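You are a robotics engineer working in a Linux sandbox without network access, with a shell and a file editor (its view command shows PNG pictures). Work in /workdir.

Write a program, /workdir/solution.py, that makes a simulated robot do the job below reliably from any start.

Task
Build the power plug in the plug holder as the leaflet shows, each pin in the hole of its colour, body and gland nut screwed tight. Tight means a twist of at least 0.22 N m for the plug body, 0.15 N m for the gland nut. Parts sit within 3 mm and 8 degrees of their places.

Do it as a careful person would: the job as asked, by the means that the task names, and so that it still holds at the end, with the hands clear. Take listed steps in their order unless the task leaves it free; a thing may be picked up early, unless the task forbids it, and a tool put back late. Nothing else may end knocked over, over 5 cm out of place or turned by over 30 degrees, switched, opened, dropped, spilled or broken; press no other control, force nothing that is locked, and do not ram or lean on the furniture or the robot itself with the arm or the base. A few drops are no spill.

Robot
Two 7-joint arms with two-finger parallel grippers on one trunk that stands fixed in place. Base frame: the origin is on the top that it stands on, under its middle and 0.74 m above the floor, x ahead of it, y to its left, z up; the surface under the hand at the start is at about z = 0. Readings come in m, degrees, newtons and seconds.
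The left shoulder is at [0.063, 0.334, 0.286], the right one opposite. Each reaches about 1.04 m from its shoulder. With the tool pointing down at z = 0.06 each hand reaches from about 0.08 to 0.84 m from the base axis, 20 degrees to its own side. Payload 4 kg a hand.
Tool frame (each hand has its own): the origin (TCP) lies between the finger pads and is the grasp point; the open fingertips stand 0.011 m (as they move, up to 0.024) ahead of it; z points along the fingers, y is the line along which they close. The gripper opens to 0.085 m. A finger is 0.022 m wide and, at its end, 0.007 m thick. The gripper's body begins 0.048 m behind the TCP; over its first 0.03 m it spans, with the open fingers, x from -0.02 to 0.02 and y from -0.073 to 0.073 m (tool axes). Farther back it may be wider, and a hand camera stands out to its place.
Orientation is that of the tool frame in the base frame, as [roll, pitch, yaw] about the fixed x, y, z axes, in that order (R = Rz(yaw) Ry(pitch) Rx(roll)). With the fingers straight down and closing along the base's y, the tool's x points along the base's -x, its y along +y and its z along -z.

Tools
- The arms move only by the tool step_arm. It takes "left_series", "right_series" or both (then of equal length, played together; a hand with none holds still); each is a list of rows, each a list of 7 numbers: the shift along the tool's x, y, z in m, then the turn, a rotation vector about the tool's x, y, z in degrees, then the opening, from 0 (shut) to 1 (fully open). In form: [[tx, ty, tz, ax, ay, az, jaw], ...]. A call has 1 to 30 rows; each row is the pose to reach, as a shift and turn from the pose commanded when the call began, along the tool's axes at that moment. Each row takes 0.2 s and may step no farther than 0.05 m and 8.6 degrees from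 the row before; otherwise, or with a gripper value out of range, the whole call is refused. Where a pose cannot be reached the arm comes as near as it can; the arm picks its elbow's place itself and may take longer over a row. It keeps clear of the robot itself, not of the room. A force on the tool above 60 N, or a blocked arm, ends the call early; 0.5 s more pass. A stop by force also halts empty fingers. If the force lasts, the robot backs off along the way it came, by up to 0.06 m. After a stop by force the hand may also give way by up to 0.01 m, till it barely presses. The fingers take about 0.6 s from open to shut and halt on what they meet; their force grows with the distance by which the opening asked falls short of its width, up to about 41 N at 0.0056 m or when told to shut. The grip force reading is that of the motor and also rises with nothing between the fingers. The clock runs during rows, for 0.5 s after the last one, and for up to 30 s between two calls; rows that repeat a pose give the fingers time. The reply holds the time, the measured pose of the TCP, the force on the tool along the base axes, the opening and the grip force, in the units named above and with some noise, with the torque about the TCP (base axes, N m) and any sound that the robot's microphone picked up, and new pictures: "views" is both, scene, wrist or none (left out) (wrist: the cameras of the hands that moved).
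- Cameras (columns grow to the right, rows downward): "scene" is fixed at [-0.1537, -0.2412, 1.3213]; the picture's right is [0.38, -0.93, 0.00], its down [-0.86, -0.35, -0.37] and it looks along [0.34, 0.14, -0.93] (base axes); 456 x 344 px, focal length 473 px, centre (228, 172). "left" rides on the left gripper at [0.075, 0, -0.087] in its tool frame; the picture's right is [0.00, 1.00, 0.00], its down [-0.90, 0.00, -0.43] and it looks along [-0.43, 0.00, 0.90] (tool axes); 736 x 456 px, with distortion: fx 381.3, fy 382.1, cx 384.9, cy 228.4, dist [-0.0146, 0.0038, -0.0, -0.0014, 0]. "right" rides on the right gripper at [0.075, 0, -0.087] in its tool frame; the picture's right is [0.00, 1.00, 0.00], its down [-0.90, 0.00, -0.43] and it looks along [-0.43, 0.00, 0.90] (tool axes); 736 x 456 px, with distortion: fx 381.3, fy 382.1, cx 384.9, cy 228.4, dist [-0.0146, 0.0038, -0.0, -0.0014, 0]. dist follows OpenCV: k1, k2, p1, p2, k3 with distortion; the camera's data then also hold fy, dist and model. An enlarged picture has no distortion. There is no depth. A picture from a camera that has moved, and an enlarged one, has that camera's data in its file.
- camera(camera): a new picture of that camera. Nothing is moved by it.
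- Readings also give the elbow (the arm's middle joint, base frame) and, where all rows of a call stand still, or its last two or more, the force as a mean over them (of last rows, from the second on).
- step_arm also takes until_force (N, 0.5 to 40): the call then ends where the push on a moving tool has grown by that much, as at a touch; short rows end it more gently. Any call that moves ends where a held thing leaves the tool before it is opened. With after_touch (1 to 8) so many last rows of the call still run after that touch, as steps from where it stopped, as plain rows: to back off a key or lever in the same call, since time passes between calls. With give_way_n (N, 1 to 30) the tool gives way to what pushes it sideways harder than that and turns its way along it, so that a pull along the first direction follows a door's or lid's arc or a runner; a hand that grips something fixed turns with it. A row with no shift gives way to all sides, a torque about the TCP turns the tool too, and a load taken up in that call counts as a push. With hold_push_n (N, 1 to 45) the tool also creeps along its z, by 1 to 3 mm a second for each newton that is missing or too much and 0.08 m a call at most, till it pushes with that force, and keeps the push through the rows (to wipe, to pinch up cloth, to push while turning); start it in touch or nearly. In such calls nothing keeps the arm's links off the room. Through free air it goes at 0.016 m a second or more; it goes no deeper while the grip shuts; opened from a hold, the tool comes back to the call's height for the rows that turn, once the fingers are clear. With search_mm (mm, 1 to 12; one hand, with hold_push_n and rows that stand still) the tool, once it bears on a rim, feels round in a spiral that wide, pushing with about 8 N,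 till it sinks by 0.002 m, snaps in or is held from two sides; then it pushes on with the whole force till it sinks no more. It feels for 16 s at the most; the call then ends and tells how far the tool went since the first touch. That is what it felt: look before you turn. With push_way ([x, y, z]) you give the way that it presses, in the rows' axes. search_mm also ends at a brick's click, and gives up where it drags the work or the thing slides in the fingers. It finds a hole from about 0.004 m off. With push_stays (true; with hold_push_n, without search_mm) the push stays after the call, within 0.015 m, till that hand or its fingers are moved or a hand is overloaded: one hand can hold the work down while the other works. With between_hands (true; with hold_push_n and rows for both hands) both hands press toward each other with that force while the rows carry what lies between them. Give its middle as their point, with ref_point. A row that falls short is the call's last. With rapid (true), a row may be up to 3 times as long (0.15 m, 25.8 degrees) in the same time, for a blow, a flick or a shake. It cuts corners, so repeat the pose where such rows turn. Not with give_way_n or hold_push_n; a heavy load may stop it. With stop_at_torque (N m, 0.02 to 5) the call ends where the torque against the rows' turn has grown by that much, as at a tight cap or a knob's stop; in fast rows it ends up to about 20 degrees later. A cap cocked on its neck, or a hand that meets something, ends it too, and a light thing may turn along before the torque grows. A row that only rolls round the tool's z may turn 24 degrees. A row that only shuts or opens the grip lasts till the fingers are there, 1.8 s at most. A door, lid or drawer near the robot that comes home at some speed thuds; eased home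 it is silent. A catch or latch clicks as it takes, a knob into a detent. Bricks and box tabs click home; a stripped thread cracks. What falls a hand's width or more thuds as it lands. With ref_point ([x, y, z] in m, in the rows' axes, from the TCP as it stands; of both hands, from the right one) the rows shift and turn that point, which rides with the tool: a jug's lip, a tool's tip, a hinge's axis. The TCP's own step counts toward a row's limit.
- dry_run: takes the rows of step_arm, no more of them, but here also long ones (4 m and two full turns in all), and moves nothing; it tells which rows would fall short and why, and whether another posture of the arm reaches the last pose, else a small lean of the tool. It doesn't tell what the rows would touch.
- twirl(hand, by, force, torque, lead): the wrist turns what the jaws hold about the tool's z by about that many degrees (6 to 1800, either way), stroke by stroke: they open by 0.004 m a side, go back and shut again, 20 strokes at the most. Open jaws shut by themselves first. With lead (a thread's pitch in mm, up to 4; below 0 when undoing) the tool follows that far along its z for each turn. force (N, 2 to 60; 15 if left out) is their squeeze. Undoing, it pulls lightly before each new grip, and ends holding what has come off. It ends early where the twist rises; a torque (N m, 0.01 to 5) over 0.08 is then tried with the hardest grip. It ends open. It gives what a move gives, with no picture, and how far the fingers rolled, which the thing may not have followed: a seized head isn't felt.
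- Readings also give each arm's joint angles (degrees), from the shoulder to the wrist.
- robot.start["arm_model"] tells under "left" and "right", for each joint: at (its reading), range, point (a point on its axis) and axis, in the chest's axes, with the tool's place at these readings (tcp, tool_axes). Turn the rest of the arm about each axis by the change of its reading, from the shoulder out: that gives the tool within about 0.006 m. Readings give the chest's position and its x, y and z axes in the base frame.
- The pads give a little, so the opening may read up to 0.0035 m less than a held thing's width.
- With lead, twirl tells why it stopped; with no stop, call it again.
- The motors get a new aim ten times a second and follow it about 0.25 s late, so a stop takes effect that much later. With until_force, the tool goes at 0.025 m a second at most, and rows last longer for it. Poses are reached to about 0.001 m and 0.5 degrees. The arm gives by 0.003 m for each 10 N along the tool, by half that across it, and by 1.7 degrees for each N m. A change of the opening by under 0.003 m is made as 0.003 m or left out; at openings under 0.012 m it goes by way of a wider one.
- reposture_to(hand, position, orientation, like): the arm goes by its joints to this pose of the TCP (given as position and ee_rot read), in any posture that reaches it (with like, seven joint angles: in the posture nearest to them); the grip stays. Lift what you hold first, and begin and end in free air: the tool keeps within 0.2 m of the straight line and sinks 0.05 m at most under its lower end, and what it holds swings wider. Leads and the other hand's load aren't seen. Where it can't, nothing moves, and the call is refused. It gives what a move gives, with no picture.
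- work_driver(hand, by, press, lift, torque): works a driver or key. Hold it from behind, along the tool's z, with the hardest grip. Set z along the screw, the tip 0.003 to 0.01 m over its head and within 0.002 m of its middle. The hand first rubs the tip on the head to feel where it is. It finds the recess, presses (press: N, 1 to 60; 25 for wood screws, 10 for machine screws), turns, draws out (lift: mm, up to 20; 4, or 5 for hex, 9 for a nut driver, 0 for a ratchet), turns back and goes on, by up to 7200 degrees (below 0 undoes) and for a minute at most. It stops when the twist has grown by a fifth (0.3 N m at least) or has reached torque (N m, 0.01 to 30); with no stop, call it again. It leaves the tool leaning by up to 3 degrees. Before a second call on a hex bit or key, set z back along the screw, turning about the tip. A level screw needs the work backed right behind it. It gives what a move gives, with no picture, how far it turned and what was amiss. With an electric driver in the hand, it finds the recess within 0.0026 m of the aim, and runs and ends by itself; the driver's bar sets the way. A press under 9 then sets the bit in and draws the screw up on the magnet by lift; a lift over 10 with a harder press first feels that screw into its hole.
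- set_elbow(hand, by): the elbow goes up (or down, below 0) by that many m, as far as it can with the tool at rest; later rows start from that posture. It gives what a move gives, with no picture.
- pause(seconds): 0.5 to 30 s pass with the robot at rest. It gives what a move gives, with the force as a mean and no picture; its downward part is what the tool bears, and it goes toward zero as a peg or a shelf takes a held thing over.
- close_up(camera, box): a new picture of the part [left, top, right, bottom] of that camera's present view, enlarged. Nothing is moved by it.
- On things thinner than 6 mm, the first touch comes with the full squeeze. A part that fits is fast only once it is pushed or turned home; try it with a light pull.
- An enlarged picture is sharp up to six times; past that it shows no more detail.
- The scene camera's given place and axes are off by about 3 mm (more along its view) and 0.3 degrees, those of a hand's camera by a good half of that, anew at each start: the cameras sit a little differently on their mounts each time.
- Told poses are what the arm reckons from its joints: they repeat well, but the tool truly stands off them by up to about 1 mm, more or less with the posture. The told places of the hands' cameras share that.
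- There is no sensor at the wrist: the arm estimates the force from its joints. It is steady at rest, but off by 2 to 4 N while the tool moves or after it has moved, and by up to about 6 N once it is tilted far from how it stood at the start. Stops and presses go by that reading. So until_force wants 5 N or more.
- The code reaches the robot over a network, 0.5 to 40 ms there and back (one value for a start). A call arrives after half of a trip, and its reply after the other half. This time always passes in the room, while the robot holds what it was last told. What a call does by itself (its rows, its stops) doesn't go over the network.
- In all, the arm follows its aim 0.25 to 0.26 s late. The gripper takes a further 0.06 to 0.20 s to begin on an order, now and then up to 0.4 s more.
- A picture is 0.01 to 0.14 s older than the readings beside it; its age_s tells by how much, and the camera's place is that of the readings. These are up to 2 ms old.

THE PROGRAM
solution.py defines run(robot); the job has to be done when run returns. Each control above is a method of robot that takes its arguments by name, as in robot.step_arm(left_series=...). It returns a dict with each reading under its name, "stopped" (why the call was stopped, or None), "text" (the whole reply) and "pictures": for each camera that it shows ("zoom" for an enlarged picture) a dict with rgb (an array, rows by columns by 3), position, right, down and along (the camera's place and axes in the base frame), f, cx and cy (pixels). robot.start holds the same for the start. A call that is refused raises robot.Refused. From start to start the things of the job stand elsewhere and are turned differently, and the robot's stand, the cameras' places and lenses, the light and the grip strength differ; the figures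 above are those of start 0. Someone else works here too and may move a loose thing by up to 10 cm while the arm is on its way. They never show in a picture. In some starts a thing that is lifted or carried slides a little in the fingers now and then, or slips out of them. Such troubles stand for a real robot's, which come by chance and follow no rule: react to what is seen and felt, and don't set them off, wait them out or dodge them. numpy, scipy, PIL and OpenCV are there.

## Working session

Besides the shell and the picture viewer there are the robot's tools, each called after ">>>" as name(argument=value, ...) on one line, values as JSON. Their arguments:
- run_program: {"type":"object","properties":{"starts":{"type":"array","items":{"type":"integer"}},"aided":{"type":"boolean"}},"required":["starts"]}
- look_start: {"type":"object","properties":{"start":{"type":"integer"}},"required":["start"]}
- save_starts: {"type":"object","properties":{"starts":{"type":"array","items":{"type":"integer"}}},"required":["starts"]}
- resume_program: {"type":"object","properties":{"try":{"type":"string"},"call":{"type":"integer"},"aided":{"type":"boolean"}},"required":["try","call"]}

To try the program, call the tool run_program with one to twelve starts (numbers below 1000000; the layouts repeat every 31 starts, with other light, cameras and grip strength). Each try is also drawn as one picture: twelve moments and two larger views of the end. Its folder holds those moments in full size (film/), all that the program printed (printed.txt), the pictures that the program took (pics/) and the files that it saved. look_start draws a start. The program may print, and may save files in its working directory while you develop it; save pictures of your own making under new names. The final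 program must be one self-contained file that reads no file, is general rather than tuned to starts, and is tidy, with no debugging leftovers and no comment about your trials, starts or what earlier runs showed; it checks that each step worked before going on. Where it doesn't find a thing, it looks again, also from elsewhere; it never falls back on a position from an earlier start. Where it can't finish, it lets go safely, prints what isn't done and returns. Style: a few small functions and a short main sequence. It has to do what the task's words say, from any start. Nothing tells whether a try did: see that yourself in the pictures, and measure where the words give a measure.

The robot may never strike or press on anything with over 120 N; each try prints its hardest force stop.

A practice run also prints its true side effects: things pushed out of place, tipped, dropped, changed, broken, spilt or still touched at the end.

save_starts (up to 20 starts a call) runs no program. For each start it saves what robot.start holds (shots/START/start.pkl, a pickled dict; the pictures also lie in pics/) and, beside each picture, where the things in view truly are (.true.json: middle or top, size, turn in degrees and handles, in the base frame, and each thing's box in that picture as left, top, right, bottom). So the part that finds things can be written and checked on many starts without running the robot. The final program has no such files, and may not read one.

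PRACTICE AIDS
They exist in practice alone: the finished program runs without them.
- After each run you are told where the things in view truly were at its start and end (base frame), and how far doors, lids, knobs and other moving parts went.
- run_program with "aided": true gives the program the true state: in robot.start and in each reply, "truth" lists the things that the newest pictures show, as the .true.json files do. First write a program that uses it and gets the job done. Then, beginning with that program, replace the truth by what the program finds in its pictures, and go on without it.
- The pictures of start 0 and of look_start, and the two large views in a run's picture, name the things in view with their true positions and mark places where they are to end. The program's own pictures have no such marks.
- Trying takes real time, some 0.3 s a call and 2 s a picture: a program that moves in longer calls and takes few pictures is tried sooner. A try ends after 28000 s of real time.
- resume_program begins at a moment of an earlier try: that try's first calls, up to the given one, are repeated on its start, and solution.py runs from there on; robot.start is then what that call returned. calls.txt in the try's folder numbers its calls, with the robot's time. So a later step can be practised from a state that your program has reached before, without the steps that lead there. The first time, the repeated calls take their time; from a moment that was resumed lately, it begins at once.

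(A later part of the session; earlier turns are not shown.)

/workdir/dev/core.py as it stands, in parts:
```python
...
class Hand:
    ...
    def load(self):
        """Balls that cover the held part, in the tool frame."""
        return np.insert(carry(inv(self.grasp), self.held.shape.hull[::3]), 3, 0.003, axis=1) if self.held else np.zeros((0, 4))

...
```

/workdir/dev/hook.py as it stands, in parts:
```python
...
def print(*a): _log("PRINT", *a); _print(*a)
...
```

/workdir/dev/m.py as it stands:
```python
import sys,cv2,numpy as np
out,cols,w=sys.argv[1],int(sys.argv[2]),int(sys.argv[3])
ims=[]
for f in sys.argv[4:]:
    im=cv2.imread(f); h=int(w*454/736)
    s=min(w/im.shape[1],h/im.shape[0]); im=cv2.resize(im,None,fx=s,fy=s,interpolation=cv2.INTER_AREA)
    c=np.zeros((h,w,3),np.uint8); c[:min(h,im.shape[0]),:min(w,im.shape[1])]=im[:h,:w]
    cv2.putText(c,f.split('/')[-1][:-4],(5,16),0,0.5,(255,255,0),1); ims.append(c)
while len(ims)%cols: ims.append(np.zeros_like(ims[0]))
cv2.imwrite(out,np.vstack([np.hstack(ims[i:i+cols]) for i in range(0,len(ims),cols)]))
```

```bash
cd /workdir; f() { grep -B$3 -m$4 "$2" runs/$1/log.txt | grep -v "PRINT\|STATE\|REFUSED" | cut -c1-190; }; f 039_start3 "doesn't show in the holder" 2 1;  f 039_start3 "TROUBLE the body didn" 4 1; echo; grep -A16 -m1 "sight_held shell" runs/039_start4/log.txt | grep -v "PRINT\|STATE" | cut -c1-190; grep -B1 -A9 -m1 "sight_held cage" runs/039_start4/log.txt | grep -v "PRINT\|STATE" | cut -c1-190; grep "check ring" runs/039_start4/log.txt | cut -c1-150; python3 -c "
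import pickle,numpy as np
s=pickle.load(open('shots/0/start.pkl','rb'))
for h in ('left','right'): print(s['arm_model'][h]['range'], np.round(s['arm_model'][h]['axis'][0],2))"
```

```text
 484.9 #311 sight_held body o82 [0.66] [ 0.1  0.1  0.3 -0.   0.5 -0. ] left lean -60 yaw 75 cost 0.38 at [293.32  88.21 102.33] 0.0583 [0.1s]
 484.9 #312 sight_stack TROUBLE the plug doesn't show in the holder o83 [0.24] [-0.6  0.   1.1 -0.2  0.1  0.8]
 488.9 #315 sight_held body o84 [0.65] [-0.2 -0.1 -0.3 -0.   0.  -0. ] left lean -60 yaw 45 cost 1.41 at [300.03  84.74 102.7 ] 0.0583 [0.1s]
 488.9 #316 sight_stack o85 [0.27] [ 1.7  2.1 -0.9  0.2 -0.2  1.3] [0.6s]
 496.5 #318    step_arm STOP stopped in row 20 (left hand): until_force [0.7 0.7 0. ] z 0.1289 []
 497.6 #319 insert TROUBLE the body didn't go in o86 [0.09] [-0.2 -0.3 -0.1  0.  -0.   0. ]

 118.4 #49  sight_held shell o11 [0.55] [-0.3 -0.5 -0.1 -0.  -0.3 -0.6] right lean 0 yaw -135 cost 0.15 at [240.5  225.54  61.15] 0.0589 [0.1s]
 118.4 #50  sight_stack o12 [0.62] [ 0.9  0.7 -0.9 -0.   0.1  0.1] [0.1s]
 122.7 #52     step_arm STOP stopped in row 11 (right hand): until_force [-0.1  2.4 -0.9] z 0.081 []
 123.7 #53  insert TROUBLE the shell didn't go in o13 [0.68] [ 0.  0. -0. -0.  0. -0.]
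 126.0 #56  sight_held shell o14 [0.57] [ 0.2 -0.   0.3 -0.  -0.  -0.1] right lean -0 yaw -135 cost 0.03 at [239.77 224.67  59.94] 0.0589 [0.1s]
 126.0 #57  sight_stack o15 [0.68] [ 0.   0.1 -0.1 -0.   0.  -0.1] [0.1s]
 130.1 #59     step_arm STOP stopped in row 11 (right hand): until_force [-0.7  1.7  0.2] z 0.0811 []
 131.0 #60  insert TROUBLE the shell didn't go in o16 [0.69] [ 0.  0. -0. -0.  0. -0.]
 133.3 #63  sight_held shell o17 [0.57] [ 0.3  0.2  0.4 -0.  -0.1  0.1] right lean -0 yaw -135 cost 0.02 at [239.71 224.62  59.86] 0.0589 [0.1s]
 133.3 #64  sight_stack o18 [0.68] [ 0.   0.   0.1 -0.  -0.  -0. ] [0.1s]
 138.4 #66     let_go shell part at [ 0.4 -0.   1.   0.1 -0.1  0. ] [-0.9  0.3  8.3]
 141.1 #68  insert o19 [0.68] [ 0.  0. -0. -0. -0. -0.] [0.2s]
 142.2 #70  sight_stack o20 [0.71] [-0.  -0.2  0.7  0.  -0.  -0. ] [0.1s]
 142.2 #71  check shell True o21 [0.53, 0.51, 0.24] [ 0.4  0.2  0.2  0.2 -0.1 -0.1] [ 0.5  0.3  0.2  0.2 -0.1 -0.1] true [238. 225.  42.] yaw -180 tilt 0 [0.3s]
 706.6 #392 sight cage True o98 [0.5] [-0.2  0.2  0.6 -0.1 -0.   0. ] [362.4 126.9  11.5] yaw -7.6 tilt 0 true [363. 126.  12.] yaw 26 tilt 0 [0.1s]
 720.2 #402 sight_held cage o99 [0.5] [-0.2 -0.2  0.7  0.3  0.7 -0. ] left lean 0 yaw 90 cost 0.40 at [239.55 224.4  170.52] 0.0282 [0.1s]
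 720.2 #403 sight_stack o100 [0.59] [-0.5 -0.4 -0.2 -0.1 -0.   0.1] [0.5s]
 724.2 #405    step_arm STOP stopped in row 8 (left hand): until_force [ 0.   1.7 -1.8] z 0.1841 []
 724.9 #406 insert TROUBLE the cage didn't go in o101 [0.63] [-0.   0.   0.1 -0.   0.   0.2]
 727.4 #409 sight_held cage o102 [0.54] [ 0.3 -0.   0.2  0.1 -0.  -0. ] left lean 1 yaw 90 cost 0.28 at [240.   224.19 170.79] 0.0282 [0.1s]
 727.4 #410 sight_stack o103 [0.57] [-0.1 -0.2 -0.1  0.  -0.1  0. ] [0.5s]
 732.3 #412    step_arm STOP stopped in row 11 (left hand): until_force [ 0.4  1.2 -1.2] z 0.1703 []
 732.3 #412    let_go cage part at [ -0.   -0.2  -0.5   0.2  -0.1 150. ] [ 0.4  1.2 -1.2]
 734.8 #414 insert o104 [0.62] [-0.  -0.   0.1 -0.   0.   0.1] [0.7s]
 460.9 #286 check ring False o79 [0.6, 0.59, 0.63, 0.47, 0.4, 0.41, 0.5, 0.69, 0.71] [ 0.8 -0.   0.4  1.6 -1.1  0. ] [  0.3  -0.2   8.7  -4.4 -14.9 -4
 476.6 #297 check ring True o82 [0.62, 0.49, 0.62, 0.57, 0.6, 0.64, 0.49, 0.42, 0.39] [ 0.8  0.1 -2.   0.   2.6  0. ] [-0.7 -0.4  1.8 -0.7  3.6  0. ] 
[[-175.0, 175.0], [-126.0, 126.0], [-175.0, 175.0], [2.0, 145.0], [-175.0, 175.0], [-117.0, 117.0], [-175.0, 175.0]] [ 0.  0. -1.]
[[-175.0, 175.0], [-126.0, 126.0], [-175.0, 175.0], [2.0, 145.0], [-175.0, 175.0], [-117.0, 117.0], [-175.0, 175.0]] [0. 0. 1.]
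```

```bash
cd /workdir; python3 dev/m.py dev/a.png 3 520 runs/039_start3/o08[2356]*.jpg runs/039_start4/o082*.jpg runs/039_start4/o099*.jpg
```

```text
(no output)
```

View /workdir/dev/a.png

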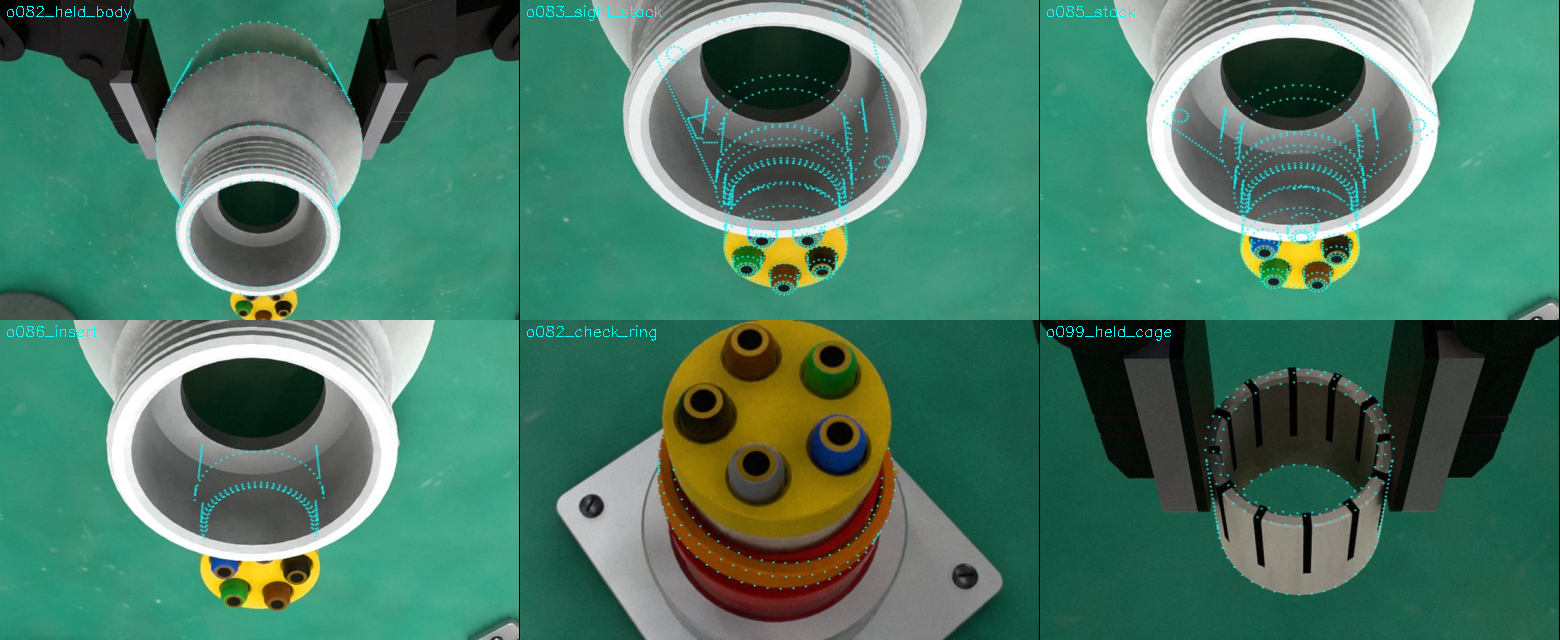

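```bash
cd /workdir; python3 dev/m.py dev/a.png 2 736 $(ls runs/039_start3/o*glance.jpg | tail -1) runs/039_start3/film/11*.png; grep -B12 "grommet slipped" runs/039_start3/log.txt | grep "sight gr\|plan" | cut -c1-150 | tail -2; sed -n 411,417p runs/039_start3/calls.txt
```

```text
 689.3 #406 sight grommet True o104 [0.64] [-0.1  0.5 -0.2  0.1  0.2 -0. ] [ 331.1 -363.8   12.3] yaw -1.9 tilt 0 true [ 331. -364.   13.] yaw -94 til
 691.3 #409 sight grommet True o105 [0.71] [-0.5  0.1 -0.2  0.1  0.2 -0. ] [ 330.6 -363.6   12.2] yaw -1.9 tilt 0 true [ 331. -364.   13.] yaw -94 til
411 694.2 s step_arm
412 695.5 s step_arm
413 696.5 s step_arm
414 697.4 s step_arm
415 698.9 s reposture_to
416 700.7 s reposture_to
417 702.3 s step_arm
```

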